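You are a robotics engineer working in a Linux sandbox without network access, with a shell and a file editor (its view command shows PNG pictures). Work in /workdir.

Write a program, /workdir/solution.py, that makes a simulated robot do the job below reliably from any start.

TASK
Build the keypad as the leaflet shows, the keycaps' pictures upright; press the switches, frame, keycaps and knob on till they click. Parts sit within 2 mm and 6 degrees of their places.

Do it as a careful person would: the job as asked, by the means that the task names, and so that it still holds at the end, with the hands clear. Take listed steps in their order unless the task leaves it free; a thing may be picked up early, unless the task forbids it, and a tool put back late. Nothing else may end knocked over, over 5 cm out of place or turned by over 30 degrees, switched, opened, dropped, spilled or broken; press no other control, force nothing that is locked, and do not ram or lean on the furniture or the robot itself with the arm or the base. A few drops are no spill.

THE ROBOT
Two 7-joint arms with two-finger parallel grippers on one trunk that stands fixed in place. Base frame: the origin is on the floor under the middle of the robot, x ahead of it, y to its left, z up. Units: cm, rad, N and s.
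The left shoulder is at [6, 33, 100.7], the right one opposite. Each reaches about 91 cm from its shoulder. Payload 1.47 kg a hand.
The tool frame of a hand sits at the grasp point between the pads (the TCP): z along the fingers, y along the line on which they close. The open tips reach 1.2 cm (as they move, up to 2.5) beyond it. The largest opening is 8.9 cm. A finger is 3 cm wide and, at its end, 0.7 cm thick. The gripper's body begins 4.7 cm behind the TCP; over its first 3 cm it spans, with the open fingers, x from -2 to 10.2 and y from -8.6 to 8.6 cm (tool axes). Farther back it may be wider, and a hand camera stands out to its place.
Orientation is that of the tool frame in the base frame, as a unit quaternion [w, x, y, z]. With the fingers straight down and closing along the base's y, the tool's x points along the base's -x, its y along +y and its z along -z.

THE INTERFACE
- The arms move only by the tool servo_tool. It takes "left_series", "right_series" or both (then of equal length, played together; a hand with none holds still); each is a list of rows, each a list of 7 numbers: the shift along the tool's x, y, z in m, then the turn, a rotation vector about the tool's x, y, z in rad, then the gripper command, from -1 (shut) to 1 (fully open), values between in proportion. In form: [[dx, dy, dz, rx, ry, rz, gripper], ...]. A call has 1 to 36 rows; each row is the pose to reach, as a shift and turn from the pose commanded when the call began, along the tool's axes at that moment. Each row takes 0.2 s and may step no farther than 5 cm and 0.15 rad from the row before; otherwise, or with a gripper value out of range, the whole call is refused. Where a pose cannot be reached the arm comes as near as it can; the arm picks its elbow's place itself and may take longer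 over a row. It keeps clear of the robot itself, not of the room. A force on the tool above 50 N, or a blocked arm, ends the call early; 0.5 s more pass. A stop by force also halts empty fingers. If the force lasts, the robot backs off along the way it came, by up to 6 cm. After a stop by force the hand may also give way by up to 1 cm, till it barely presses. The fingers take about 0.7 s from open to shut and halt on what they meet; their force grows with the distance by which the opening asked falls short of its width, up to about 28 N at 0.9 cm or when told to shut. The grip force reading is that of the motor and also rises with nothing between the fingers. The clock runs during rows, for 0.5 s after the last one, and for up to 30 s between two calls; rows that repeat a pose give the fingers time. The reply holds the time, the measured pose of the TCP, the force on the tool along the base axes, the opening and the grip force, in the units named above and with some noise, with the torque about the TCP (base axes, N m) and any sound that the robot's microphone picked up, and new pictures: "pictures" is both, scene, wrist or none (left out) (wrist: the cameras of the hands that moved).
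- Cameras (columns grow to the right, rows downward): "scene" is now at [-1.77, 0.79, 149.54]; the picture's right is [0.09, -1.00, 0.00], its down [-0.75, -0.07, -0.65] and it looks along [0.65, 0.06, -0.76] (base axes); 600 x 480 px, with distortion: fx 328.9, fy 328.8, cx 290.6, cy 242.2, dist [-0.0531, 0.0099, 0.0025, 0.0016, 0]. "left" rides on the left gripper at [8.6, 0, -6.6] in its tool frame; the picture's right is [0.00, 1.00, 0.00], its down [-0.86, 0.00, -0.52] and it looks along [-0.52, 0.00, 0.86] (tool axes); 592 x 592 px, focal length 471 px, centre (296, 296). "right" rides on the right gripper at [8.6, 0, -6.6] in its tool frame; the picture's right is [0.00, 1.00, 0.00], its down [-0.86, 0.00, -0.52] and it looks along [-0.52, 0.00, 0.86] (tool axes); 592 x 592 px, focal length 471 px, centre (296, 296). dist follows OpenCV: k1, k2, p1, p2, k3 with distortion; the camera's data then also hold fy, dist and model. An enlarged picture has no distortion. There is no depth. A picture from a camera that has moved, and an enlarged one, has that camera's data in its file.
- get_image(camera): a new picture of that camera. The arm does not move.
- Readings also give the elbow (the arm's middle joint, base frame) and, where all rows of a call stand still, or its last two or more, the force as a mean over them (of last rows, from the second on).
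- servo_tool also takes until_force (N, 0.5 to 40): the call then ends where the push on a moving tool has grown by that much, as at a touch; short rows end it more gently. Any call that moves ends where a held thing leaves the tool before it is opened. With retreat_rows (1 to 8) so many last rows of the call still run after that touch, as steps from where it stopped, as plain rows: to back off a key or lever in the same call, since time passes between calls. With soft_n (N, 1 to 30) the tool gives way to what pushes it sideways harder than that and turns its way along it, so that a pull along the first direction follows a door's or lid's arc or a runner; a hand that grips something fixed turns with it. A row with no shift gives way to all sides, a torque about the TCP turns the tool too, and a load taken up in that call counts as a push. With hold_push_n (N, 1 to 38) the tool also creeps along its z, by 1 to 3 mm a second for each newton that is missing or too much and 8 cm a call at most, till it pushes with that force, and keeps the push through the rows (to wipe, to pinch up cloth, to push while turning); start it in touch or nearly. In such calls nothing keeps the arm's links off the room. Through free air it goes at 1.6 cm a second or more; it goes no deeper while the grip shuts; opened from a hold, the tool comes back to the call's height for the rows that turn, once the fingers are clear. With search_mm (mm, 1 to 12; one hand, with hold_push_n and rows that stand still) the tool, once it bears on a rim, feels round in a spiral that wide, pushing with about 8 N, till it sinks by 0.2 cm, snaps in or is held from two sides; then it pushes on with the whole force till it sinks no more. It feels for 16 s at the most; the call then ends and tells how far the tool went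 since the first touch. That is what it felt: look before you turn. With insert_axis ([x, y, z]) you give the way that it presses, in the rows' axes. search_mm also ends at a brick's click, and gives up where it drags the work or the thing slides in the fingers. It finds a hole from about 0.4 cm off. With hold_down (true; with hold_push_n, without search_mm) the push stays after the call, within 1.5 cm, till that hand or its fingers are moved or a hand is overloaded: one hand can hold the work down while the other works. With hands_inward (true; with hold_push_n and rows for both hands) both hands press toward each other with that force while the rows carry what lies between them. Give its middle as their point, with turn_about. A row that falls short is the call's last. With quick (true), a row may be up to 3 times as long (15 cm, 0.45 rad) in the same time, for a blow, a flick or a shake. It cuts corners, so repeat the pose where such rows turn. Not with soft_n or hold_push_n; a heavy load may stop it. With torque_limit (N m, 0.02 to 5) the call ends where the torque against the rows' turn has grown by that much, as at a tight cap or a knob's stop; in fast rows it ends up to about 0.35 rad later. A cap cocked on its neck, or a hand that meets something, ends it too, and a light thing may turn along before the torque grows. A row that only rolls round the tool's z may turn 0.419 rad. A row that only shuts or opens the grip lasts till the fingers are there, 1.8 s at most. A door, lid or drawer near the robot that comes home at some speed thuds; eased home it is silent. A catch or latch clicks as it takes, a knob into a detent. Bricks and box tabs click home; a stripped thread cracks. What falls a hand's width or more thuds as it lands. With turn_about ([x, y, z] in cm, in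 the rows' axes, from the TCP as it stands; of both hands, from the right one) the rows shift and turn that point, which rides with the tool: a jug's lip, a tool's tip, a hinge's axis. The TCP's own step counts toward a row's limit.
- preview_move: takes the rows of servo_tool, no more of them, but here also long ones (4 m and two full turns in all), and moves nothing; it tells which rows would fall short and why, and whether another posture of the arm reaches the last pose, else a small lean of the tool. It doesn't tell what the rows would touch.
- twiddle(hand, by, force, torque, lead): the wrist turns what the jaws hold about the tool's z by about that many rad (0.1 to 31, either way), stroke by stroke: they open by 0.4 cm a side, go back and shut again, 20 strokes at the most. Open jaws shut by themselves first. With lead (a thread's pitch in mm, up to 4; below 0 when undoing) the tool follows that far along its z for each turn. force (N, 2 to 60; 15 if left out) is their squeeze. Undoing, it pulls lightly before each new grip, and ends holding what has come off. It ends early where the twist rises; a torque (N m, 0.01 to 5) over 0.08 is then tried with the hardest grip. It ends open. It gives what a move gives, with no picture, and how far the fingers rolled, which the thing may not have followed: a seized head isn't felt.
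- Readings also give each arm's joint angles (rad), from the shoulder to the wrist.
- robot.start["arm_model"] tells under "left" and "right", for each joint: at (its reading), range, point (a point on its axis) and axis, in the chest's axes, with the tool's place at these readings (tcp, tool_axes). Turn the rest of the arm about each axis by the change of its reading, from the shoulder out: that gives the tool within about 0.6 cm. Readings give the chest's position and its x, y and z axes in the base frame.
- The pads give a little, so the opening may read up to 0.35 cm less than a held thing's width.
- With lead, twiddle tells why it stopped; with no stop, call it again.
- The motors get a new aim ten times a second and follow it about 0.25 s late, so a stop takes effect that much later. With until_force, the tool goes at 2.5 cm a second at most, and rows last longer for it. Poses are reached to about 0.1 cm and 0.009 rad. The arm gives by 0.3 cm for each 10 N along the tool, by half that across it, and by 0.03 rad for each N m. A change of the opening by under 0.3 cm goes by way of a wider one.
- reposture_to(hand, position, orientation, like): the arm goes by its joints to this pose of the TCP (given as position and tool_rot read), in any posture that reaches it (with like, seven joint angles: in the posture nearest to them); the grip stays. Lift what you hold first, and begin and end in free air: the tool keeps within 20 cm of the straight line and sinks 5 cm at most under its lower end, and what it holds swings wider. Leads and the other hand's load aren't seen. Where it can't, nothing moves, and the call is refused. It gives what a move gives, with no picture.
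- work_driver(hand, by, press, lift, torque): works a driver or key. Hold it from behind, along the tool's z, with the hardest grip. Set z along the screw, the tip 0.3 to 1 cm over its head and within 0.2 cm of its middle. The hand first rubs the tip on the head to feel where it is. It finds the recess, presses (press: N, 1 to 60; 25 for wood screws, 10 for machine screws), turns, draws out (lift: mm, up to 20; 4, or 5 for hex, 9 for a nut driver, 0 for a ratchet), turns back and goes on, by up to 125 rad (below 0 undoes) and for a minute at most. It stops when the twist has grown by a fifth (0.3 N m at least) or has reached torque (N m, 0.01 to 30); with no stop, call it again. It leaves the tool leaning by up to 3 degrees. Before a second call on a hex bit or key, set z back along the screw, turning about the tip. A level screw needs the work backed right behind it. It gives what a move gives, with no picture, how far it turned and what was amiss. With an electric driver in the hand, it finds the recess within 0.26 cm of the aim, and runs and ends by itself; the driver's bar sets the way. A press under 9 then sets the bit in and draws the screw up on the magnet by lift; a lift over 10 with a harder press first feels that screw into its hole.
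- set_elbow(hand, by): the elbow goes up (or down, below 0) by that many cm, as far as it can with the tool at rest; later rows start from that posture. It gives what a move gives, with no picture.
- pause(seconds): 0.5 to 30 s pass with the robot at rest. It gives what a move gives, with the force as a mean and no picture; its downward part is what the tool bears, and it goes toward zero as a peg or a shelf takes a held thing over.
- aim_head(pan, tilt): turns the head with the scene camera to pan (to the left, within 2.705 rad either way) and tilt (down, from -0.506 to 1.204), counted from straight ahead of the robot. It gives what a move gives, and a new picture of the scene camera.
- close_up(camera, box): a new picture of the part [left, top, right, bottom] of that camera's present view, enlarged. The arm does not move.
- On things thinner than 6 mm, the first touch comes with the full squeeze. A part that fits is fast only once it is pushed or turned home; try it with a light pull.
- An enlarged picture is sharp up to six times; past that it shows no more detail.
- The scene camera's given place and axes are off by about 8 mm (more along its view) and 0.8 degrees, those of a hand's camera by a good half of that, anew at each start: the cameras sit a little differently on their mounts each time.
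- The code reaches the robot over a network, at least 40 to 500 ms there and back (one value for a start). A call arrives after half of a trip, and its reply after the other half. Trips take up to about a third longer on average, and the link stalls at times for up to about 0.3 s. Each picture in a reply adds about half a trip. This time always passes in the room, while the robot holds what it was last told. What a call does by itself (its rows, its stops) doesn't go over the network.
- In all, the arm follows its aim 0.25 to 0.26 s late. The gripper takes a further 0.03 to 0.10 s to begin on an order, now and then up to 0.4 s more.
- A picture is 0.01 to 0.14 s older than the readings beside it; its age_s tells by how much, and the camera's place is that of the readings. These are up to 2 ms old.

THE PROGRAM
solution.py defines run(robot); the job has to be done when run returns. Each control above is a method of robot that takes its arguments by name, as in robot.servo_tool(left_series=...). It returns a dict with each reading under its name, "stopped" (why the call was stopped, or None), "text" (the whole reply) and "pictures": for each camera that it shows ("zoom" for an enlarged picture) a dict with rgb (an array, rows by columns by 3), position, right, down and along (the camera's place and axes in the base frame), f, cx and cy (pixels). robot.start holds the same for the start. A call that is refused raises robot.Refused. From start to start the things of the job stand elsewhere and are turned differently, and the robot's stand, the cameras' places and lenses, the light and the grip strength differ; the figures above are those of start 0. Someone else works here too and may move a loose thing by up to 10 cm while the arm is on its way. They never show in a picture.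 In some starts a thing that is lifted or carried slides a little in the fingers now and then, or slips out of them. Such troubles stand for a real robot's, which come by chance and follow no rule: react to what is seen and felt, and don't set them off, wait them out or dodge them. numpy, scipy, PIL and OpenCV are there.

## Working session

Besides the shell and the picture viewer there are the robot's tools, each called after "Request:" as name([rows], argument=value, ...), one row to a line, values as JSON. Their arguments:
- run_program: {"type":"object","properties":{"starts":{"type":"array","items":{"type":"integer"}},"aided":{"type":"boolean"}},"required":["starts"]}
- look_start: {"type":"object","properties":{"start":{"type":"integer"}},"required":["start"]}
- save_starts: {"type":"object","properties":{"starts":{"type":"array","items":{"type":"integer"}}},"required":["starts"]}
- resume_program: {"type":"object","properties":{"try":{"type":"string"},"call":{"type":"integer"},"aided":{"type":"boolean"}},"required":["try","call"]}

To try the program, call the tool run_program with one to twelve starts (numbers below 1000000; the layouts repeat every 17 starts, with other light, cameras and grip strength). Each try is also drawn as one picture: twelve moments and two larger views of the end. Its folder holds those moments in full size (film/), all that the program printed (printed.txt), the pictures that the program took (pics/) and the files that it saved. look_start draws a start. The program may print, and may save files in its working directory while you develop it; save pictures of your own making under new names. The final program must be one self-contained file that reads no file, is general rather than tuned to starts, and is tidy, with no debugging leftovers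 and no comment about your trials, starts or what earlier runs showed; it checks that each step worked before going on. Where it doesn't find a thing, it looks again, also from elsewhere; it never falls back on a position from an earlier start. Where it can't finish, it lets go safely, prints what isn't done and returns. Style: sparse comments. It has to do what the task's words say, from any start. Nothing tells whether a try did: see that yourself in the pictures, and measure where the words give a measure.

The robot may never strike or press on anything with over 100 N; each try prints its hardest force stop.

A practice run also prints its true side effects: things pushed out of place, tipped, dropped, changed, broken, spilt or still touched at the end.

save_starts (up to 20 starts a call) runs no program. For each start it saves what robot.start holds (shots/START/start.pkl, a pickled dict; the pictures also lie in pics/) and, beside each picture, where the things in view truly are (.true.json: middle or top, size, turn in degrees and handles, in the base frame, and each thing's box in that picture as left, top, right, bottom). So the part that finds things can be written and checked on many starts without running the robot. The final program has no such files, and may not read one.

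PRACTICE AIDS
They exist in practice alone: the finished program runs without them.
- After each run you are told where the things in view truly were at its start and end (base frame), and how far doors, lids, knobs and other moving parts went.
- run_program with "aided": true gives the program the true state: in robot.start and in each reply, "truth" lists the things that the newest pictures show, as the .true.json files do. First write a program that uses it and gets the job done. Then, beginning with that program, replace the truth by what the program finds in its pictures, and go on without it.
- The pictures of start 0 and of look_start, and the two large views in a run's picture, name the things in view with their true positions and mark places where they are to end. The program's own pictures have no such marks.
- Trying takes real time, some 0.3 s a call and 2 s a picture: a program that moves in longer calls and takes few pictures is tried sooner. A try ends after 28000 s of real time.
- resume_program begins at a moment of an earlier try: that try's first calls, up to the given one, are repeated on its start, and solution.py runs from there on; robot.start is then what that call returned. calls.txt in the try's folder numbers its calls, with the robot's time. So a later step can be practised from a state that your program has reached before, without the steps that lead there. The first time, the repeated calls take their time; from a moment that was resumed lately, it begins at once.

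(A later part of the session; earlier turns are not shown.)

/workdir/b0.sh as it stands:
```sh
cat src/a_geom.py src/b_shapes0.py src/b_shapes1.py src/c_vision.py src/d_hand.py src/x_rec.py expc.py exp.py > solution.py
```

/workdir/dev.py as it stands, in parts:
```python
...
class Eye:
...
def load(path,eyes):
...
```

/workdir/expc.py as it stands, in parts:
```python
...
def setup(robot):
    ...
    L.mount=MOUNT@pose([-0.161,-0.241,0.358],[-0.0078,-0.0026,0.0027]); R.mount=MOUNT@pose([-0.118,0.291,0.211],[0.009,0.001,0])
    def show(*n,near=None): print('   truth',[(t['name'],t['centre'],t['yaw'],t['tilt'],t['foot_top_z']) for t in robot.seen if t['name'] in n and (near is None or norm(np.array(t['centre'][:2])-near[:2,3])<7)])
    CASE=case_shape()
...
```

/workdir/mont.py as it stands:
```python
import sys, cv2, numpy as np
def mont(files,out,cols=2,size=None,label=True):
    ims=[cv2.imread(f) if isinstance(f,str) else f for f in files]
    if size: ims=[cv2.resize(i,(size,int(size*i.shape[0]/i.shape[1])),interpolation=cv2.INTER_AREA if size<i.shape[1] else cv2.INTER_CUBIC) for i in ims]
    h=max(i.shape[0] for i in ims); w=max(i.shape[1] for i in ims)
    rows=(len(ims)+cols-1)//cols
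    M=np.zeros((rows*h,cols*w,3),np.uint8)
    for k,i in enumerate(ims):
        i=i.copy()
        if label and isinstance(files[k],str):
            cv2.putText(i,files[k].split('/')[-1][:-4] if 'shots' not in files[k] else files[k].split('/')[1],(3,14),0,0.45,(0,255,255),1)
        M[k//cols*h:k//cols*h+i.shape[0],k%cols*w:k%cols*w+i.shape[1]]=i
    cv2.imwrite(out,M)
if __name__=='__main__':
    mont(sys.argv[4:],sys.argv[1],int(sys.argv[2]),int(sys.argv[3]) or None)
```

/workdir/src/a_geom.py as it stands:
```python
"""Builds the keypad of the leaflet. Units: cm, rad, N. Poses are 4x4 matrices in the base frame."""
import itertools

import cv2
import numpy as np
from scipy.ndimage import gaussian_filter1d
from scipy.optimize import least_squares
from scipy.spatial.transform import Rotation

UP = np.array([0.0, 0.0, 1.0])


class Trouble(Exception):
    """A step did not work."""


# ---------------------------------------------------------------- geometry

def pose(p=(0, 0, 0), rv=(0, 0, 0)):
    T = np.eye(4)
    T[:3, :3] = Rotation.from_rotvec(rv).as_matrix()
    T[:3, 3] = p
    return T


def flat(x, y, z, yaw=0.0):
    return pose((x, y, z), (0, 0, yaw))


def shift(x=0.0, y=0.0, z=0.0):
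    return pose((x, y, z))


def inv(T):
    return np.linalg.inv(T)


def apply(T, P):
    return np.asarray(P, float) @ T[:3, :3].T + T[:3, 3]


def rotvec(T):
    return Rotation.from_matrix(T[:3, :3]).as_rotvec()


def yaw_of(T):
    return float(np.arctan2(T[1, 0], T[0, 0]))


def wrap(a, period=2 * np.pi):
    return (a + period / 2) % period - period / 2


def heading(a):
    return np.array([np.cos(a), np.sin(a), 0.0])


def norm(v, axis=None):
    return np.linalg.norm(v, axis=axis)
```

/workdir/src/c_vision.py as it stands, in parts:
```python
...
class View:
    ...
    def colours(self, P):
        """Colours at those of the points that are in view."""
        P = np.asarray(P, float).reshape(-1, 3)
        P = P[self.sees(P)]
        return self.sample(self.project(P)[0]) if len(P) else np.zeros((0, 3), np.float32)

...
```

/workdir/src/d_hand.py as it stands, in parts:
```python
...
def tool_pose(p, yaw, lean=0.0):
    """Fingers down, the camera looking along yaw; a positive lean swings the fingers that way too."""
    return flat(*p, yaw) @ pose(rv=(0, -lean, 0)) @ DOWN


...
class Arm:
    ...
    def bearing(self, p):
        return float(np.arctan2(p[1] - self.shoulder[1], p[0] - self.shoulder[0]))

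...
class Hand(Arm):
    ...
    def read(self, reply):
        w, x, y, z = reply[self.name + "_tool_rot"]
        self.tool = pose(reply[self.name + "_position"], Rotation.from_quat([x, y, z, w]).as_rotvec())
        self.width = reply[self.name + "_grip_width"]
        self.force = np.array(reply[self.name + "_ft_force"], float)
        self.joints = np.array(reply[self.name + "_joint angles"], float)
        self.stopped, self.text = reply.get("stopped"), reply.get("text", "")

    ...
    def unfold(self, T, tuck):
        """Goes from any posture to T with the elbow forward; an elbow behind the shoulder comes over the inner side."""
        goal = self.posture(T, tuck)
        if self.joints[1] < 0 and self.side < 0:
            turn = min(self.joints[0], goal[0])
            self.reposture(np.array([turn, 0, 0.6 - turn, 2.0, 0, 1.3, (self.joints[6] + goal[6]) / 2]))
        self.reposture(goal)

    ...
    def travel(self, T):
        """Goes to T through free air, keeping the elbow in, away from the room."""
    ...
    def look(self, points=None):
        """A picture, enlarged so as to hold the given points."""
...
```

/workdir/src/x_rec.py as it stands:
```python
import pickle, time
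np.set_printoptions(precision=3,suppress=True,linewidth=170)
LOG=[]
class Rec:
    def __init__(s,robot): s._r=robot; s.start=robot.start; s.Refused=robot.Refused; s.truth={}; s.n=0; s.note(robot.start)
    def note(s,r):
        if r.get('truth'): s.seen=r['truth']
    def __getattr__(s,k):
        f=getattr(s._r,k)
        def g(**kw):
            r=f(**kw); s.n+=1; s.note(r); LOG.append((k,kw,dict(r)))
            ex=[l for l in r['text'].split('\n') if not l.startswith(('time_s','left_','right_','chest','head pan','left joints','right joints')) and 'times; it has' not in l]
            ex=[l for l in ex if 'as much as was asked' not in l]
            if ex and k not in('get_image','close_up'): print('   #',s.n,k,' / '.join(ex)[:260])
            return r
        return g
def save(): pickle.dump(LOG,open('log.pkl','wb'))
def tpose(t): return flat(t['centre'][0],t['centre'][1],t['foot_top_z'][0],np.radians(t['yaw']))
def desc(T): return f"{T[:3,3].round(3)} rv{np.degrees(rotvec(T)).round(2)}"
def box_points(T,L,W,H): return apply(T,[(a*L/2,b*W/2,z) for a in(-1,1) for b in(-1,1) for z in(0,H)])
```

View /workdir/v/a.png

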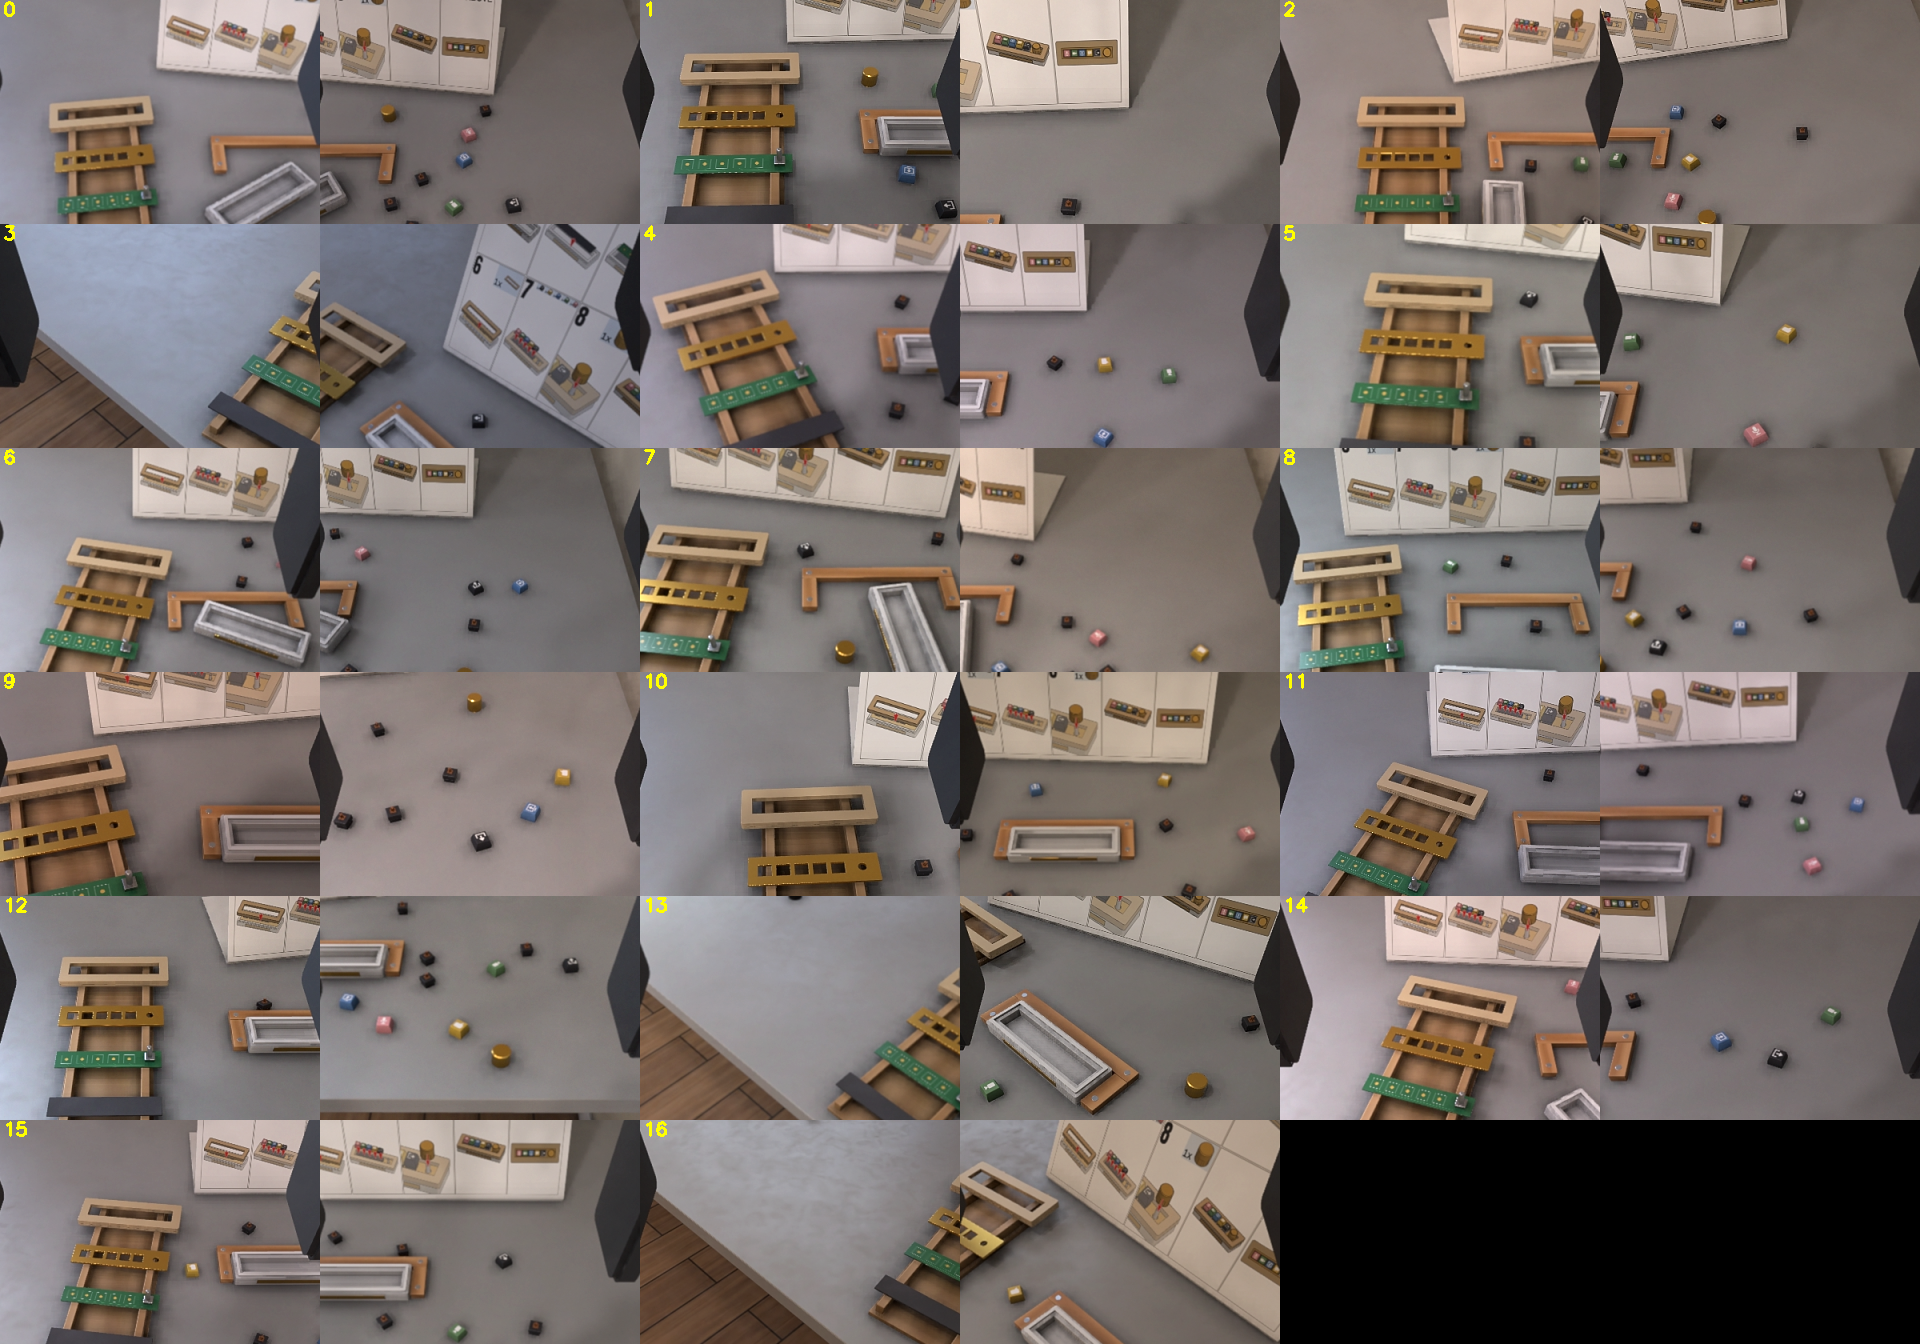

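```bash
cd /workdir
cp exp.py exp4.py; cat > exp.py <<'E'
def main(robot):
    L=Hand(robot,'left'); R=Hand(robot,'right')
    pan=robot.start['head pan, tilt'][0]
    L.unfold(tool_pose((56,38,100),0.9),0.3)
    c=68*heading(pan); b=R.bearing(c)
    p=R.shoulder+heading(b)*min(54,norm((c-R.shoulder)[:2])); p[2]=100
    R.unfold(tool_pose(p,b-0.3),0.5)
    for k in range(6):
        R.travel(tool_pose(p,b-0.3-k*np.pi/3)); R.look()
    print(robot.n,p)
E
sh b0.sh
```

```text
(no output)
```

Request:
run_program(starts=[0,1,2,3,4,5,6,7,8], aided=true)

```text
start 0: the program ran to its end; ended at 39 s after 20 calls; force stops 0; side effects: none; picture: runs/018_start0/film.png
truly, at the start (base frame, cm): keypad case middle [62.7, 7.6, 72.9], turned -57.0 degrees; damping pad middle [54.7, 27.1, 73.9], turned -83.0 degrees; circuit board middle [61.6, 27.9, 74.9], turned -83.0 degrees; brass plate middle [69.1, 28.9, 73.9], turned -83.0 degrees; key switch middle [51.1, 0.9, 72.8], turned -30.0 degrees; keycap middle [76.6, -16.0, 72.6], turned 117.0 degrees; key switch middle [60.3, -8.9, 72.8], turned -7.0 degrees; keycap middle [63.5, -14.2, 72.6], turned 42.0 degrees; key switch middle [81.7, -18.6, 72.8], turned 104.0 degrees; keycap middle [71.7, -15.4, 72.6], turned 127.0 degrees; key switch middle [63.9, -5.9, 72.8], turned -73.0 degrees; keycap middle [55.8, -15.0, 72.6], turned 18.0 degrees; key switch middle [68.1, -9.6, 72.8], turned 114.0 degrees; keycap middle [63.8, -22.0, 72.6], turned 102.0 degrees; top frame middle [77.8, 29.9, 74.2], turned -83.0 degrees; volume knob middle [80.8, -3.7, 72.9], turned -125.0 degrees
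truly, at the end (base frame, cm): keypad case middle [62.7, 7.6, 72.9], turned -57.0 degrees; damping pad middle [54.7, 27.1, 73.9], turned -83.0 degrees; circuit board middle [61.6, 27.9, 74.9], turned -83.0 degrees; brass plate middle [69.1, 28.9, 73.9], turned -83.0 degrees; key switch middle [51.1, 0.9, 72.8], turned -30.0 degrees; key switch middle [60.3, -8.9, 72.8], turned -7.0 degrees; keycap middle [63.5, -14.2, 72.6], turned 42.0 degrees; key switch middle [63.9, -5.9, 72.8], turned -73.0 degrees; keycap middle [55.8, -15.0, 72.6], turned 18.0 degrees; key switch middle [68.1, -9.6, 72.8], turned 114.0 degrees; top frame middle [77.8, 29.9, 74.2], turned -83.0 degrees; parts rest middle [66.6, 28.6, 72.9], turned -83.0 degrees
20 [ 51.51  -3.95 100.  ]

start 1: the program ran to its end; ended at 52 s after 23 calls; force stops 0; side effects: none; picture: runs/018_start1/film.png
truly, at the start (base frame, cm): keypad case middle [70.0, -6.0, 72.9], turned -90.0 degrees; damping pad middle [57.4, 18.1, 73.9], turned -88.0 degrees; circuit board middle [64.4, 18.3, 74.9], turned -88.0 degrees; brass plate middle [71.9, 18.5, 73.9], turned -88.0 degrees; key switch middle [75.6, -22.5, 72.8], turned 84.0 degrees; keycap middle [69.5, -18.6, 72.6], turned -81.0 degrees; key switch middle [52.2, -24.0, 72.8], turned -151.0 degrees; keycap middle [78.7, -7.6, 72.6], turned -5.0 degrees; key switch middle [72.0, -33.7, 72.8], turned 66.0 degrees; keycap middle [64.3, -1.2, 72.6], turned 79.0 degrees; key switch middle [52.1, -9.9, 72.8], turned -57.0 degrees; keycap middle [56.5, -8.4, 72.6], turned -51.0 degrees; key switch middle [63.3, -33.8, 72.8], turned 120.0 degrees; keycap middle [59.5, -4.6, 72.6], turned 95.0 degrees; top frame middle [80.7,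 18.7, 74.2], turned -88.0 degrees; volume knob middle [81.0, 1.6, 72.9], turned 109.0 degrees
truly, at the end (base frame, cm): keypad case middle [70.0, -6.0, 72.9], turned -90.0 degrees; damping pad middle [57.4, 18.1, 73.9], turned -88.0 degrees; circuit board middle [64.4, 18.3, 74.9], turned -88.0 degrees; brass plate middle [71.9, 18.5, 73.9], turned -88.0 degrees; keycap middle [78.7, -7.6, 72.6], turned -5.0 degrees; keycap middle [64.3, -1.2, 72.6], turned 79.0 degrees; key switch middle [52.1, -9.9, 72.8], turned -57.0 degrees; keycap middle [56.5, -8.4, 72.6], turned -51.0 degrees; keycap middle [59.5, -4.6, 72.6], turned 95.0 degrees; top frame middle [80.7, 18.7, 74.2], turned -88.0 degrees; volume knob middle [81.0, 1.6, 72.9], turned 109.0 degrees; parts rest middle [69.4, 18.4, 72.9], turned -88.0 degrees; thumb nut middle [79.5, 58.0, 72.9], turned -90.0 degrees; brass collar middle [86.0, 58.0, 73.2], turned -90.0 degrees
23 [ 51.378  -3.77  100.   ]

start 2: the program ran to its end; ended at 47 s after 21 calls; force stops 0; side effects: none; picture: runs/018_start2/film.png
truly, at the start (base frame, cm): keypad case middle [57.4, 12.5, 72.9], turned 177.0 degrees; damping pad middle [53.9, 24.3, 73.9], turned -90.0 degrees; circuit board middle [60.9, 24.4, 74.9], turned -90.0 degrees; brass plate middle [68.4, 24.4, 73.9], turned -90.0 degrees; key switch middle [76.0, -12.2, 72.8], turned 53.0 degrees; keycap middle [62.1, -7.3, 72.6], turned -102.0 degrees; key switch middle [73.7, -23.8, 72.8], turned 1.0 degrees; keycap middle [68.8, 0.9, 72.6], turned -8.0 degrees; key switch middle [68.3, 8.0, 72.8], turned 81.0 degrees; keycap middle [78.0, -5.9, 72.6], turned -4.0 degrees; key switch middle [52.0, 1.4, 72.8], turned -107.0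 degrees; keycap middle [68.5, -8.8, 72.6], turned 46.0 degrees; key switch middle [52.5, -15.1, 72.8], turned -80.0 degrees; keycap middle [58.8, 2.4, 72.6], turned 144.0 degrees; top frame middle [77.2, 24.5, 74.2], turned -90.0 degrees; volume knob middle [59.0, -11.7, 72.9], turned -144.0 degrees
truly, at the end (base frame, cm): keypad case middle [57.4, 12.5, 72.9], turned 177.0 degrees; damping pad middle [53.9, 24.3, 73.9], turned -90.0 degrees; circuit board middle [60.9, 24.4, 74.9], turned -90.0 degrees; brass plate middle [68.4, 24.4, 73.9], turned -90.0 degrees; key switch middle [76.0, -12.2, 72.8], turned 53.0 degrees; keycap middle [62.1, -7.3, 72.6], turned -102.0 degrees; keycap middle [68.8, 0.9, 72.6], turned -8.0 degrees; key switch middle [68.3, 8.0, 72.8], turned 81.0 degrees; keycap middle [78.0, -5.9, 72.6], turned -4.0 degrees; key switch middle [52.0, 1.4, 72.8], turned -107.0 degrees; keycap middle [68.5, -8.8, 72.6], turned 46.0 degrees; key switch middle [52.5, -15.1, 72.8], turned -80.0 degrees; keycap middle [58.8, 2.4, 72.6], turned 144.0 degrees; top frame middle [77.2, 24.5, 74.2], turned -90.0 degrees; volume knob middle [59.0, -11.7, 72.9], turned -144.0 degrees; parts rest middle [65.9, 24.4, 72.9], turned -90.0 degrees
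21 [ 55.79  -12.096 100.   ]

start 3: the program ran to its end; ended at 43 s after 26 calls; force stops 0; side effects: none; picture: runs/018_start3/film.png
truly, at the start (base frame, cm): keypad case middle [55.9, -43.1, 72.9], turned -135.0 degrees; damping pad middle [58.9, -18.3, 73.9], turned -127.0 degrees; circuit board middle [64.5, -22.4, 74.9], turned -127.0 degrees; brass plate middle [70.5, -26.9, 73.9], turned -127.0 degrees; key switch middle [37.3, -48.1, 72.8], turned 138.0 degrees; keycap middle [35.5, -64.9, 72.6], turned -123.0 degrees; key switch middle [50.0, -34.2, 72.8], turned 85.0 degrees; key switch middle [50.5, -24.0, 72.8], turned -166.0 degrees; keycap middle [37.7, -55.1, 72.6], turned 14.0 degrees; key switch middle [40.4, -50.2, 72.8], turned -107.0 degrees; key switch middle [44.0, -60.6, 72.8], turned -15.0 degrees; keycap middle [62.5, -50.4, 72.6], turned 90.0 degrees; top frame middle [77.6, -32.2, 74.2], turned -127.0 degrees; volume knob middle [44.8, -43.3, 72.9], turned -138.0 degrees; parts rest middle [68.5, -25.4, 72.9], turned -127.0 degrees; leaflet middle [70.3, -67.3, 85.3], turned -130.0 degrees
truly, at the end (base frame, cm): keypad case middle [55.9, -43.1, 72.9], turned -135.0 degrees; damping pad middle [58.9, -18.3, 73.9], turned -127.0 degrees; circuit board middle [64.5, -22.4, 74.9], turned -127.0 degrees; brass plate middle [70.5, -26.9, 73.9], turned -127.0 degrees; keycap middle [35.5, -64.9, 72.6], turned -123.0 degrees; key switch middle [50.0, -34.2, 72.8], turned 85.0 degrees; keycap middle [25.0, -57.5, 72.6], turned 143.0 degrees; key switch middle [50.5, -24.0, 72.8], turned -166.0 degrees; keycap middle [37.7, -55.1, 72.6], turned 14.0 degrees; key switch middle [40.4, -50.2, 72.8], turned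 -107.0 degrees; keycap middle [29.4, -51.1, 72.6], turned 165.0 degrees; keycap middle [62.5, -50.4, 72.6], turned 90.0 degrees; top frame middle [77.6, -32.2, 74.2], turned -127.0 degrees; volume knob middle [44.8, -43.3, 72.9], turned -138.0 degrees; parts rest middle [68.5, -25.4, 72.9], turned -127.0 degrees; leaflet middle [70.3, -67.3, 85.3], turned -130.0 degrees
26 [ 55.423 -39.4   100.   ]

start 4: the program ran to its end; ended at 37 s after 20 calls; force stops 0; side effects: none; picture: runs/018_start4/film.png
truly, at the start (base frame, cm): keypad case middle [70.0, -6.0, 72.9], turned -90.0 degrees; damping pad middle [57.0, 15.1, 73.9], turned -68.0 degrees; circuit board middle [63.5, 17.7, 74.9], turned -68.0 degrees; brass plate middle [70.4, 20.6, 73.9], turned -68.0 degrees; key switch middle [61.5, 2.7, 72.8], turned -108.0 degrees; keycap middle [54.9, -38.4, 72.6], turned 164.0 degrees; key switch middle [53.9, 4.9, 72.8], turned -68.0 degrees; keycap middle [74.1, -36.3, 72.6], turned -175.0 degrees; key switch middle [62.2, -9.7, 72.8], turned -57.0 degrees; keycap middle [64.3, -27.9, 72.6], turned -124.0 degrees; key switch middle [76.2, -21.3, 72.8], turned -125.0 degrees; keycap middle [76.0, -28.0, 72.6], turned 7.0 degrees; key switch middle [79.9, -0.4, 72.8], turned 55.0 degrees; keycap middle [63.8, -4.2, 72.6], turned -32.0 degrees; top frame middle [78.5, 23.9, 74.2], turned -68.0 degrees; volume knob middle [53.4, -16.9, 72.9], turned -18.0 degrees
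truly, at the end (base frame, cm): keypad case middle [70.0, -6.0, 72.9], turned -90.0 degrees; damping pad middle [57.0, 15.1, 73.9], turned -68.0 degrees; circuit board middle [63.5, 17.7, 74.9], turned -68.0 degrees; brass plate middle [70.4, 20.6, 73.9], turned -68.0 degrees; key switch middle [61.5, 2.7, 72.8], turned -108.0 degrees; key switch middle [53.9, 4.9, 72.8], turned -68.0 degrees; key switch middle [62.2, -9.7, 72.8], turned -57.0 degrees; key switch middle [79.9, -0.4, 72.8], turned 55.0 degrees; keycap middle [63.8, -4.2, 72.6], turned -32.0 degrees; top frame middle [78.5, 23.9, 74.2], turned -68.0 degrees; volume knob middle [53.4, -16.9, 72.9], turned -18.0 degrees; parts rest middle [68.1, 19.6, 72.9], turned -68.0 degrees; thumb nut middle [79.5, 58.0, 72.9], turned -90.0 degrees; brass collar middle [86.0, 58.0, 73.2], turned -90.0 degrees
20 [ 53.918  -8.123 100.   ]

start 5: the program ran to its end; ended at 39 s after 21 calls; force stops 0; side effects: none; picture: runs/018_start5/film.png
truly, at the start (base frame, cm): keypad case middle [70.0, 4.0, 72.9], turned -90.0 degrees; damping pad middle [57.7, 26.1, 73.9], turned -95.0 degrees; circuit board middle [64.6, 25.5, 74.9], turned -95.0 degrees; brass plate middle [72.1, 24.9, 73.9], turned -95.0 degrees; key switch middle [55.2, 14.5, 72.8], turned 50.0 degrees; keycap middle [67.9, -18.0, 72.6], turned -59.0 degrees; key switch middle [63.6, 0.6, 72.8], turned -155.0 degrees; keycap middle [81.0, -3.5, 72.6], turned -82.0 degrees; key switch middle [59.4, 14.6, 72.8], turned -6.0 degrees; keycap middle [57.3, -0.9, 72.6], turned 94.0 degrees; key switch middle [54.5, 3.2, 72.8], turned -57.0 degrees; keycap middle [82.4, -21.5, 72.6], turned 54.0 degrees; key switch middle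 [65.1, -23.7, 72.8], turned -28.0 degrees; keycap middle [81.8, 11.5, 72.6], turned 144.0 degrees; top frame middle [80.9, 24.2, 74.2], turned -95.0 degrees; volume knob middle [56.9, -18.0, 72.9], turned -128.0 degrees
truly, at the end (base frame, cm): keypad case middle [70.0, 4.0, 72.9], turned -90.0 degrees; damping pad middle [57.7, 26.1, 73.9], turned -95.0 degrees; circuit board middle [64.6, 25.5, 74.9], turned -95.0 degrees; brass plate middle [72.1, 24.9, 73.9], turned -95.0 degrees; key switch middle [55.2, 14.5, 72.8], turned 50.0 degrees; keycap middle [67.9, -18.0, 72.6], turned -59.0 degrees; key switch middle [63.6, 0.6, 72.8], turned -155.0 degrees; keycap middle [81.0, -3.5, 72.6], turned -82.0 degrees; key switch middle [59.4, 14.6, 72.8], turned -6.0 degrees; keycap middle [57.3, -0.9, 72.6], turned 94.0 degrees; key switch middle [54.5, 3.2, 72.8], turned -57.0 degrees; keycap middle [81.8, 11.5, 72.6], turned 144.0 degrees; top frame middle [80.9, 24.2, 74.2], turned -95.0 degrees; volume knob middle [56.9, -18.0, 72.9], turned -128.0 degrees; parts rest middle [69.6, 25.1, 72.9], turned -95.0 degrees
21 [ 53.796  -7.822 100.   ]

start 6: the program ran to its end; ended at 38 s after 21 calls; force stops 0; side effects: none; picture: runs/018_start6/film.png
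truly, at the start (base frame, cm): keypad case middle [66.9, 2.1, 72.9], turned -114.0 degrees; damping pad middle [57.3, 25.5, 73.9], turned -102.0 degrees; circuit board middle [64.2, 24.1, 74.9], turned -102.0 degrees; brass plate middle [71.5, 22.5, 73.9], turned -102.0 degrees; key switch middle [55.5, 9.4, 72.8], turned 136.0 degrees; keycap middle [81.0, -5.1, 72.6], turned -133.0 degrees; key switch middle [58.2, -7.1, 72.8], turned -37.0 degrees; keycap middle [56.4, -14.4, 72.6], turned 102.0 degrees; key switch middle [85.8, 0.2, 72.8], turned 105.0 degrees; keycap middle [73.7, -29.9, 72.6], turned 40.0 degrees; key switch middle [76.8, 2.2, 72.8], turned -108.0 degrees; keycap middle [53.7, -6.2, 72.6], turned -145.0 degrees; key switch middle [66.0, -23.1, 72.8], turned 171.0 degrees; keycap middle [73.4, -23.3, 72.6], turned 31.0 degrees; top frame middle [80.1, 20.7, 74.2], turned -102.0 degrees; volume knob middle [57.3, -21.9, 72.9], turned 46.0 degrees
truly, at the end (base frame, cm): keypad case middle [66.9, 2.1, 72.9], turned -114.0 degrees; damping pad middle [57.3, 25.5, 73.9], turned -102.0 degrees; circuit board middle [64.2, 24.1, 74.9], turned -102.0 degrees; brass plate middle [71.5, 22.5, 73.9], turned -102.0 degrees; key switch middle [55.5, 9.4, 72.8], turned 136.0 degrees; keycap middle [81.0, -5.1, 72.6], turned -133.0 degrees; key switch middle [58.2, -7.1, 72.8], turned -37.0 degrees; keycap middle [56.4, -14.4, 72.6], turned 102.0 degrees; key switch middle [85.8, 0.2, 72.8], turned 105.0 degrees; key switch middle [76.8, 2.2, 72.8], turned -108.0 degrees; keycap middle [53.7, -6.2, 72.6], turned -145.0 degrees; top frame middle [80.1, 20.7, 74.2], turned -102.0 degrees; parts rest middle [69.1, 23.0, 72.9], turned -102.0 degrees
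21 [ 53.92   -8.127 100.   ]

start 7: the program ran to its end; ended at 46 s after 21 calls; force stops 0; side effects: none; picture: runs/018_start7/film.png
truly, at the start (base frame, cm): keypad case middle [63.3, 1.7, 72.9], turned -172.0 degrees; damping pad middle [54.5, 28.9, 73.9], turned -98.0 degrees; circuit board middle [61.4, 27.9, 74.9], turned -98.0 degrees; brass plate middle [68.9, 27.0, 73.9], turned -98.0 degrees; key switch middle [58.4, -14.7, 72.8], turned 117.0 degrees; keycap middle [65.0, -18.1, 72.6], turned -42.0 degrees; key switch middle [54.8, -27.1, 72.8], turned 25.0 degrees; keycap middle [51.5, -19.4, 72.6], turned 48.0 degrees; key switch middle [80.4, -5.1, 72.8], turned -18.0 degrees; keycap middle [59.8, -5.6, 72.6], turned 134.0 degrees; key switch middle [67.7, -13.7, 72.8], turned -91.0 degrees; keycap middle [62.4, -31.7, 72.6], turned -136.0 degrees; key switch middle [59.3, -19.4, 72.8], turned -51.0 degrees; keycap middle [78.4, 13.0, 72.6], turned -156.0 degrees; top frame middle [77.6, 25.8, 74.2], turned -98.0 degrees; volume knob middle [61.0, 8.8, 72.9], turned 91.0 degrees
truly, at the end (base frame, cm): keypad case middle [63.3, 1.7, 72.9], turned -172.0 degrees; damping pad middle [54.5, 28.9, 73.9], turned -98.0 degrees; circuit board middle [61.4, 27.9, 74.9], turned -98.0 degrees; brass plate middle [68.9, 27.0, 73.9], turned -98.0 degrees; key switch middle [58.4, -14.7, 72.8], turned 117.0 degrees; keycap middle [65.0, -18.1, 72.6], turned -42.0 degrees; keycap middle [51.5, -19.4, 72.6], turned 48.0 degrees; key switch middle [80.4, -5.1, 72.8], turned -18.0 degrees; keycap middle [59.8, -5.6, 72.6], turned 134.0 degrees; key switch middle [67.7, -13.7, 72.8], turned -91.0 degrees; key switch middle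 [59.3, -19.4, 72.8], turned -51.0 degrees; keycap middle [78.4, 13.0, 72.6], turned -156.0 degrees; top frame middle [77.6, 25.8, 74.2], turned -98.0 degrees; volume knob middle [61.0, 8.8, 72.9], turned 91.0 degrees; parts rest middle [66.4, 27.3, 72.9], turned -98.0 degrees
21 [ 54.538  -9.376 100.   ]

start 8: the program ran to its end; ended at 45 s after 21 calls; force stops 0; side effects: none; picture: runs/018_start8/film.png
truly, at the start (base frame, cm): keypad case middle [58.8, 7.8, 72.9], turned 87.0 degrees; damping pad middle [56.1, 24.4, 73.9], turned -81.0 degrees; circuit board middle [63.0, 25.4, 74.9], turned -81.0 degrees; brass plate middle [70.4, 26.6, 73.9], turned -81.0 degrees; key switch middle [81.6, 4.4, 72.8], turned -108.0 degrees; keycap middle [74.8, -22.4, 72.6], turned 155.0 degrees; key switch middle [65.3, -13.8, 72.8], turned 125.0 degrees; keycap middle [80.5, 12.9, 72.6], turned -128.0 degrees; key switch middle [82.8, -14.0, 72.8], turned 79.0 degrees; keycap middle [62.8, -21.4, 72.6], turned 89.0 degrees; key switch middle [68.7, 1.6, 72.8], turned -98.0 degrees; keycap middle [64.3, -7.4, 72.6], turned 140.0 degrees; key switch middle [64.7, -30.8, 72.8], turned 20.0 degrees; keycap middle [59.6, -11.1, 72.6], turned -14.0 degrees; top frame middle [79.1, 27.9, 74.2], turned -81.0 degrees; volume knob middle [56.8, -4.0, 72.9], turned 68.0 degrees
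truly, at the end (base frame, cm): keypad case middle [58.8, 7.8, 72.9], turned 87.0 degrees; damping pad middle [56.1, 24.4, 73.9], turned -81.0 degrees; circuit board middle [63.0, 25.4, 74.9], turned -81.0 degrees; brass plate middle [70.4, 26.6, 73.9], turned -81.0 degrees; key switch middle [81.6, 4.4, 72.8], turned -108.0 degrees; key switch middle [65.3, -13.8, 72.8], turned 125.0 degrees; keycap middle [80.5, 12.9, 72.6], turned -128.0 degrees; keycap middle [62.8, -21.4, 72.6], turned 89.0 degrees; key switch middle [68.7, 1.6, 72.8], turned -98.0 degrees; keycap middle [64.3, -7.4, 72.6], turned 140.0 degrees; keycap middle [59.6, -11.1, 72.6], turned -14.0 degrees; top frame middle [79.1, 27.9, 74.2], turned -81.0 degrees; volume knob middle [56.8, -4.0, 72.9], turned 68.0 degrees; parts rest middle [67.9, 26.2, 72.9], turned -81.0 degrees
21 [ 54.56  -9.37 100.  ]
```

Request:
run_program(starts=[9,12,13,16], aided=true)

```text
start 9: the program ran to its end; ended at 45 s after 25 calls; force stops 0; side effects: none; picture: runs/019_start9/film.png
truly, at the start (base frame, cm): keypad case middle [70.0, 4.0, 72.9], turned -90.0 degrees; damping pad middle [55.3, 23.8, 73.9], turned -76.0 degrees; circuit board middle [62.1, 25.5, 74.9], turned -76.0 degrees; brass plate middle [69.3, 27.4, 73.9], turned -76.0 degrees; key switch middle [61.5, -15.5, 72.8], turned -71.0 degrees; keycap middle [50.3, 7.9, 72.6], turned 60.0 degrees; key switch middle [77.3, -11.5, 72.8], turned -154.0 degrees; keycap middle [58.4, 8.8, 72.6], turned -74.0 degrees; key switch middle [60.2, -2.7, 72.8], turned -21.0 degrees; keycap middle [62.0, -31.1, 72.6], turned -26.0 degrees; key switch middle [60.5, -10.0, 72.8], turned -107.0 degrees; keycap middle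 [68.0, -35.4, 72.6], turned 171.0 degrees; key switch middle [68.2, -21.6, 72.8], turned -103.0 degrees; keycap middle [57.6, -25.4, 72.6], turned -159.0 degrees; top frame middle [77.9, 29.6, 74.2], turned -76.0 degrees; volume knob middle [83.3, -24.5, 72.9], turned 174.0 degrees
truly, at the end (base frame, cm): keypad case middle [70.0, 4.0, 72.9], turned -90.0 degrees; damping pad middle [55.3, 23.8, 73.9], turned -76.0 degrees; circuit board middle [62.1, 25.5, 74.9], turned -76.0 degrees; brass plate middle [69.3, 27.4, 73.9], turned -76.0 degrees; key switch middle [61.5, -15.5, 72.8], turned -71.0 degrees; keycap middle [50.3, 7.9, 72.6], turned 60.0 degrees; keycap middle [58.4, 8.8, 72.6], turned -74.0 degrees; key switch middle [60.2, -2.7, 72.8], turned -21.0 degrees; key switch middle [60.5, -10.0, 72.8], turned -107.0 degrees; key switch middle [68.2, -21.6, 72.8], turned -103.0 degrees; top frame middle [77.9, 29.6, 74.2], turned -76.0 degrees; parts rest middle [66.9, 26.8, 72.9], turned -76.0 degrees
25 [ 53.154  -6.703 100.   ]

start 12: the program ran to its end; ended at 42 s after 21 calls; force stops 0; side effects: none; picture: runs/019_start12/film.png
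truly, at the start (base frame, cm): keypad case middle [70.0, -1.0, 72.9], turned -90.0 degrees; damping pad middle [57.9, 24.3, 73.9], turned -90.0 degrees; circuit board middle [64.9, 24.3, 74.9], turned -90.0 degrees; brass plate middle [72.4, 24.4, 73.9], turned -90.0 degrees; key switch middle [75.6, 3.4, 73.0], turned -64.0 degrees; keycap middle [58.4, -9.8, 72.6], turned -92.0 degrees; key switch middle [70.8, -13.9, 72.8], turned -144.0 degrees; keycap middle [68.8, -23.1, 72.6], turned -50.0 degrees; key switch middle [72.7, -27.3, 72.8], turned 98.0 degrees; keycap middle [62.3, -4.9, 72.6], turned -105.0 degrees; key switch middle [66.3, -14.3, 72.8], turned -55.0 degrees; keycap middle [57.7, -18.5, 72.6], turned 55.0 degrees; key switch middle [83.0, -9.4, 72.8], turned 4.0 degrees; keycap middle [69.4, -32.9, 72.6], turned 8.0 degrees; top frame middle [81.2, 24.4, 74.2], turned -90.0 degrees; volume knob middle [53.2, -23.3, 72.9], turned -155.0 degrees
truly, at the end (base frame, cm): keypad case middle [70.0, -1.0, 72.9], turned -90.0 degrees; damping pad middle [57.9, 24.3, 73.9], turned -90.0 degrees; circuit board middle [64.9, 24.3, 74.9], turned -90.0 degrees; brass plate middle [72.4, 24.4, 73.9], turned -90.0 degrees; key switch middle [75.6, 3.4, 73.0], turned -64.0 degrees; keycap middle [58.4, -9.8, 72.6], turned -92.0 degrees; key switch middle [70.8, -13.9, 72.8], turned -144.0 degrees; keycap middle [62.3, -4.9, 72.6], turned -105.0 degrees; key switch middle [66.3, -14.3, 72.8], turned -55.0 degrees; keycap middle [57.7, -18.5, 72.6], turned 55.0 degrees; top frame middle [81.2, 24.4, 74.2], turned -90.0 degrees; parts rest middle [69.9, 24.4, 72.9], turned -90.0 degrees
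21 [ 53.455  -7.223 100.   ]

start 13: the program ran to its end; ended at 41 s after 26 calls; force stops 0; side effects: none; picture: runs/019_start13/film.png
truly, at the start (base frame, cm): keypad case middle [55.9, -43.1, 72.9], turned -135.0 degrees; damping pad middle [60.9, -14.9, 73.9], turned -135.0 degrees; circuit board middle [65.9, -19.9, 74.9], turned -135.0 degrees; brass plate middle [71.2, -25.1, 73.9], turned -135.0 degrees; key switch middle [45.6, -67.3, 72.8], turned 96.0 degrees; keycap middle [32.9, -52.1, 72.6], turned -85.0 degrees; key switch middle [30.7, -42.8, 72.8], turned -15.0 degrees; keycap middle [50.4, -37.9, 72.6], turned 126.0 degrees; key switch middle [59.9, -66.1, 72.8], turned 12.0 degrees; keycap middle [38.7, -43.3, 72.6], turned 28.0 degrees; key switch middle [42.5, -50.2, 72.8], turned -168.0 degrees; keycap middle [35.9, -49.6, 72.6], turned -52.0 degrees; key switch middle [46.5, -30.2, 72.8], turned -4.0 degrees; keycap middle [58.1, -32.7, 72.6], turned -111.0 degrees; top frame middle [77.5, -31.3, 74.2], turned -135.0 degrees; volume knob middle [50.7, -58.7, 72.9], turned -77.0 degrees
truly, at the end (base frame, cm): keypad case middle [55.9, -43.1, 72.9], turned -135.0 degrees; damping pad middle [60.9, -14.9, 73.9], turned -135.0 degrees; circuit board middle [65.9, -19.9, 74.9], turned -135.0 degrees; brass plate middle [71.2, -25.1, 73.9], turned -135.0 degrees; keycap middle [32.9, -52.1, 72.6], turned -85.0 degrees; key switch middle [30.7, -42.8, 72.8], turned -15.0 degrees; keycap middle [50.4, -37.9, 72.6], turned 126.0 degrees; keycap middle [38.7, -43.3, 72.6], turned 28.0 degrees; key switch middle [42.5, -50.2, 72.8], turned -168.0 degrees; keycap middle [35.9, -49.6, 72.6], turned -52.0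 degrees; key switch middle [46.5, -30.2, 72.8], turned -4.0 degrees; keycap middle [58.1, -32.7, 72.6], turned -111.0 degrees; top frame middle [77.5, -31.3, 74.2], turned -135.0 degrees; volume knob middle [50.7, -58.7, 72.9], turned -77.0 degrees; parts rest middle [69.5, -23.4, 72.9], turned -135.0 degrees; leaflet middle [85.1, -54.5, 85.3], turned -117.0 degrees
26 [ 55.145 -39.787 100.   ]

start 16: the program ran to its end; ended at 44 s after 25 calls; force stops 0; side effects: none; picture: runs/019_start16/film.png
truly, at the start (base frame, cm): keypad case middle [55.9, -43.1, 72.9], turned -135.0 degrees; damping pad middle [63.9, -16.9, 73.9], turned -127.0 degrees; circuit board middle [69.5, -21.1, 74.9], turned -127.0 degrees; brass plate middle [75.5, -25.6, 73.9], turned -127.0 degrees; key switch middle [49.5, -36.0, 72.8], turned 152.0 degrees; keycap middle [51.4, -60.8, 72.6], turned 96.0 degrees; key switch middle [35.6, -49.0, 72.8], turned -27.0 degrees; keycap middle [45.7, -51.0, 72.6], turned -15.0 degrees; key switch middle [37.2, -39.3, 72.8], turned -22.0 degrees; key switch middle [46.5, -43.9, 72.8], turned -126.0 degrees; keycap middle [65.4, -34.4, 72.6], turned 108.0 degrees; key switch middle [37.1, -60.7, 72.8], turned -133.0 degrees; keycap middle [42.3, -36.4, 72.6], turned 154.0 degrees; top frame middle [82.5, -30.9, 74.2], turned -127.0 degrees; volume knob middle [45.2, -33.4, 72.9], turned 113.0 degrees; leaflet middle [80.5, -56.9, 85.3], turned -137.0 degrees
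truly, at the end (base frame, cm): keypad case middle [55.9, -43.1, 72.9], turned -135.0 degrees; damping pad middle [63.9, -16.9, 73.9], turned -127.0 degrees; circuit board middle [69.5, -21.1, 74.9], turned -127.0 degrees; brass plate middle [75.5, -25.6, 73.9], turned -127.0 degrees; keycap middle [32.0, -47.3, 72.6], turned -55.0 degrees; keycap middle [65.4, -34.4, 72.6], turned 108.0 degrees; keycap middle [42.3, -36.4, 72.6], turned 154.0 degrees; top frame middle [82.5, -30.9, 74.2], turned -127.0 degrees; parts rest middle [73.5, -24.1, 72.9], turned -127.0 degrees; leaflet middle [80.5, -56.9, 85.3], turned -137.0 degrees
25 [ 59.938 -30.415 100.   ]
```

```bash
cd /workdir; python3 mont.py v/a.png 6 320 runs/018_start3/pics/0[0-9][1-9]_right.png runs/018_start3/pics/0[1-9]0_right.png runs/018_start6/pics/0[0-9][1-9]_right.png runs/018_start6/pics/0[1-9]0_right.png
```

```text
(no output)
```

View /workdir/v/a.png

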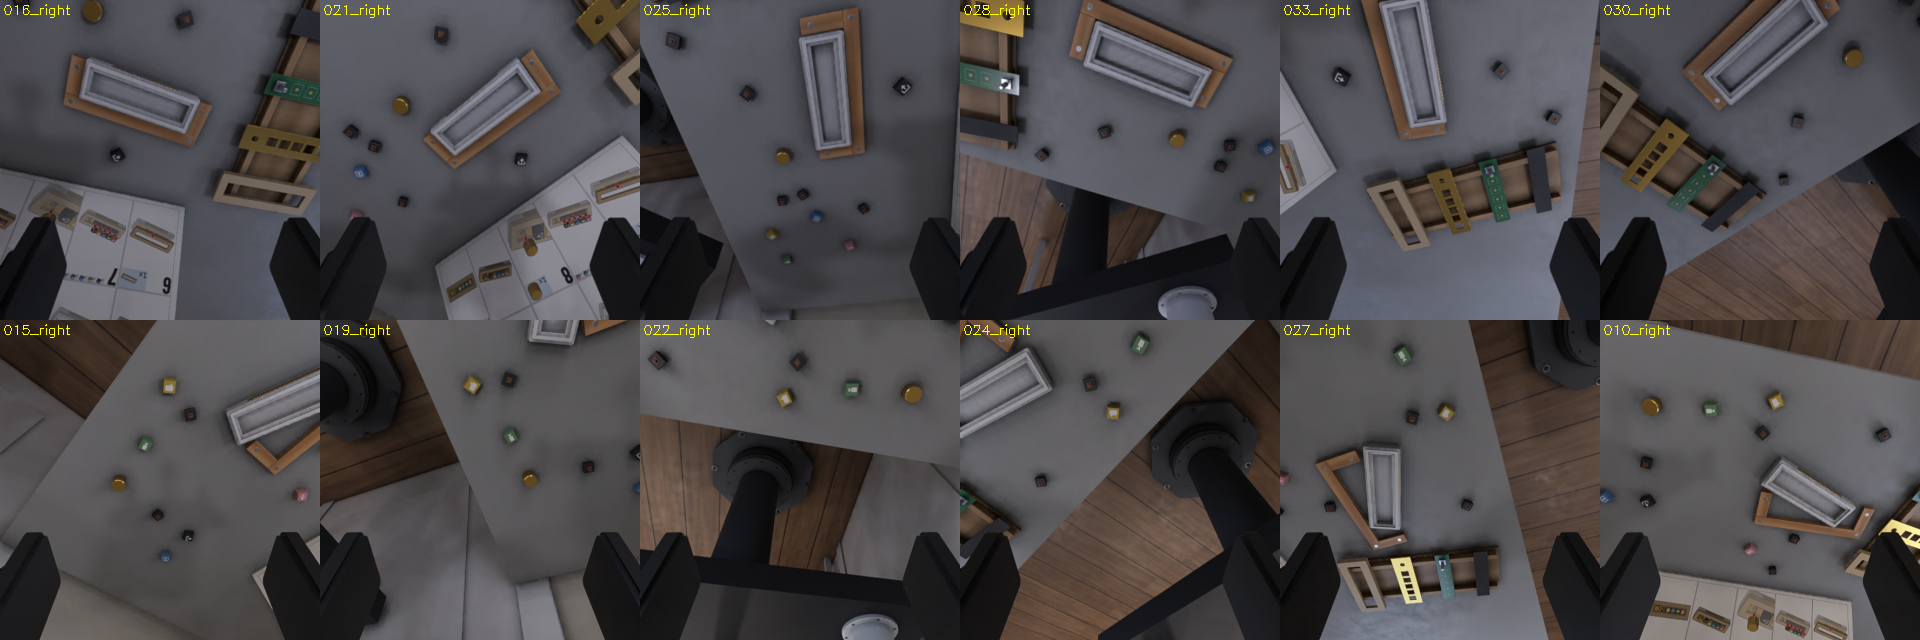

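```bash
cd /workdir; cat > sv.py <<'E'
from dev import *
exec(open('/workdir/src/b_shapes1.py').read())
import glob,json,os
def tpose(t): return flat(t['centre'][0],t['centre'][1],t['foot_top_z'][0],np.radians(t['yaw']))
def survey(n):
    p=glob.glob(f'runs/01[89]_start{n}/log.pkl')[0]; log=pickle.load(open(p,'rb')); tr=[]
    for k,kw,r in log:
        for t in r.get('truth') or []:
            if not any(t['name']==u['name'] and norm(np.subtract(t['centre'],u['centre']))<0.5 for u in tr): tr.append(t)
    return load(p,{'left':Eye(),'right':Eye()}),tr
NS=[0,1,2,3,4,5,6,7,8,9,12,13,16]
E
cat > t1.py <<'E'
from sv import *
pts={'keypad case':[(x,y,1.72) for x in np.linspace(-6,6,7) for y in(-2.08,2.08)],'damping pad':[(x,0,.2) for x in np.linspace(-5,5,11)],'circuit board':[(x,y,.14) for x in np.linspace(-5,3,7) for y in(-.9,.9)],'brass plate':[(x,y,.26) for x in np.linspace(-5,5,7) for y in(-1.2,1.2)],'top frame':[(x,y,.9) for x in np.linspace(-6,6,7) for y in(-2,2)]}
res={k:[] for k in pts}; tab=[]
for n in NS:
    vs,tr=survey(n)
    print(n,[(t['name'],t['tilt'],t['foot_top_z']) for t in tr if t['tilt']>1 and t['name']!='leaflet'],end=' ')
    for v in vs:
        L=v.log[:400].reshape(-1,3); ch=L[:,0]-L[:,2]; m=(np.abs(ch)<0.25)&(L[:,1]>np.log(60)); g=np.median(L[m],0); tab.append([g[1],g[0]-g[1],g[1]-g[2]])
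        for t in tr:
            if t['name'] in pts:
                c=v.colours(apply(tpose(t),pts[t['name']]))
                if len(c)>=10:
                    c=np.log(np.median(c,0)+20)-g; res[t['name']].append([c[1],c[0]-c[1],c[1]-c[2]])
print()
print('table',np.percentile(tab,[0,10,50,90,100],axis=0).T)
for k,r in res.items(): print(k,len(r));print(np.percentile(r,[0,10,50,90,100],axis=0).T)
E
python3 t1.py; python3 - <<'E'
import cv2,glob
f=sorted(glob.glob('/workdir/runs/019_start12/pics/*_right.png'))[1]
im=cv2.imread(f); cv2.imwrite('/workdir/v/a.png',cv2.resize(im,None,fx=1.6,fy=1.6,interpolation=cv2.INTER_CUBIC))
E
```

```text
0 [] 1 [] 2 [] 3 [] 4 [] 5 [] 6 [] 7 [] 8 [] 9 [] 12 [('key switch', 16, [71.9, 74.0])] 13 [] 16 [] 
table [[ 4.511  4.625  4.718  4.823  4.883]
 [-0.01   0.019  0.052  0.073  0.082]
 [-0.078 -0.027  0.01   0.044  0.06 ]]
keypad case 46
[[-0.263  0.002  0.251  0.413  0.471]
 [-0.035 -0.013  0.     0.027  0.259]
 [-0.042 -0.02  -0.009  0.013  0.191]]
damping pad 23
[[-0.726 -0.674 -0.562 -0.494 -0.446]
 [-0.042 -0.031 -0.02   0.001  0.006]
 [-0.071 -0.068 -0.055 -0.04  -0.031]]
circuit board 20
[[-0.312 -0.263 -0.143  0.069  0.21 ]
 [-0.558 -0.479 -0.353 -0.245 -0.195]
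 [-0.019  0.056  0.191  0.248  0.259]]
brass plate 21
[[-0.215 -0.142  0.035  0.743  0.855]
 [-0.017  0.033  0.128  0.187  0.194]
 [ 0.241  0.309  0.387  0.551  0.571]]
top frame 16
[[-0.115  0.031  0.2    0.364  0.405]
 [-0.033  0.017  0.084  0.107  0.112]
 [-0.044  0.004  0.103  0.167  0.175]]
```

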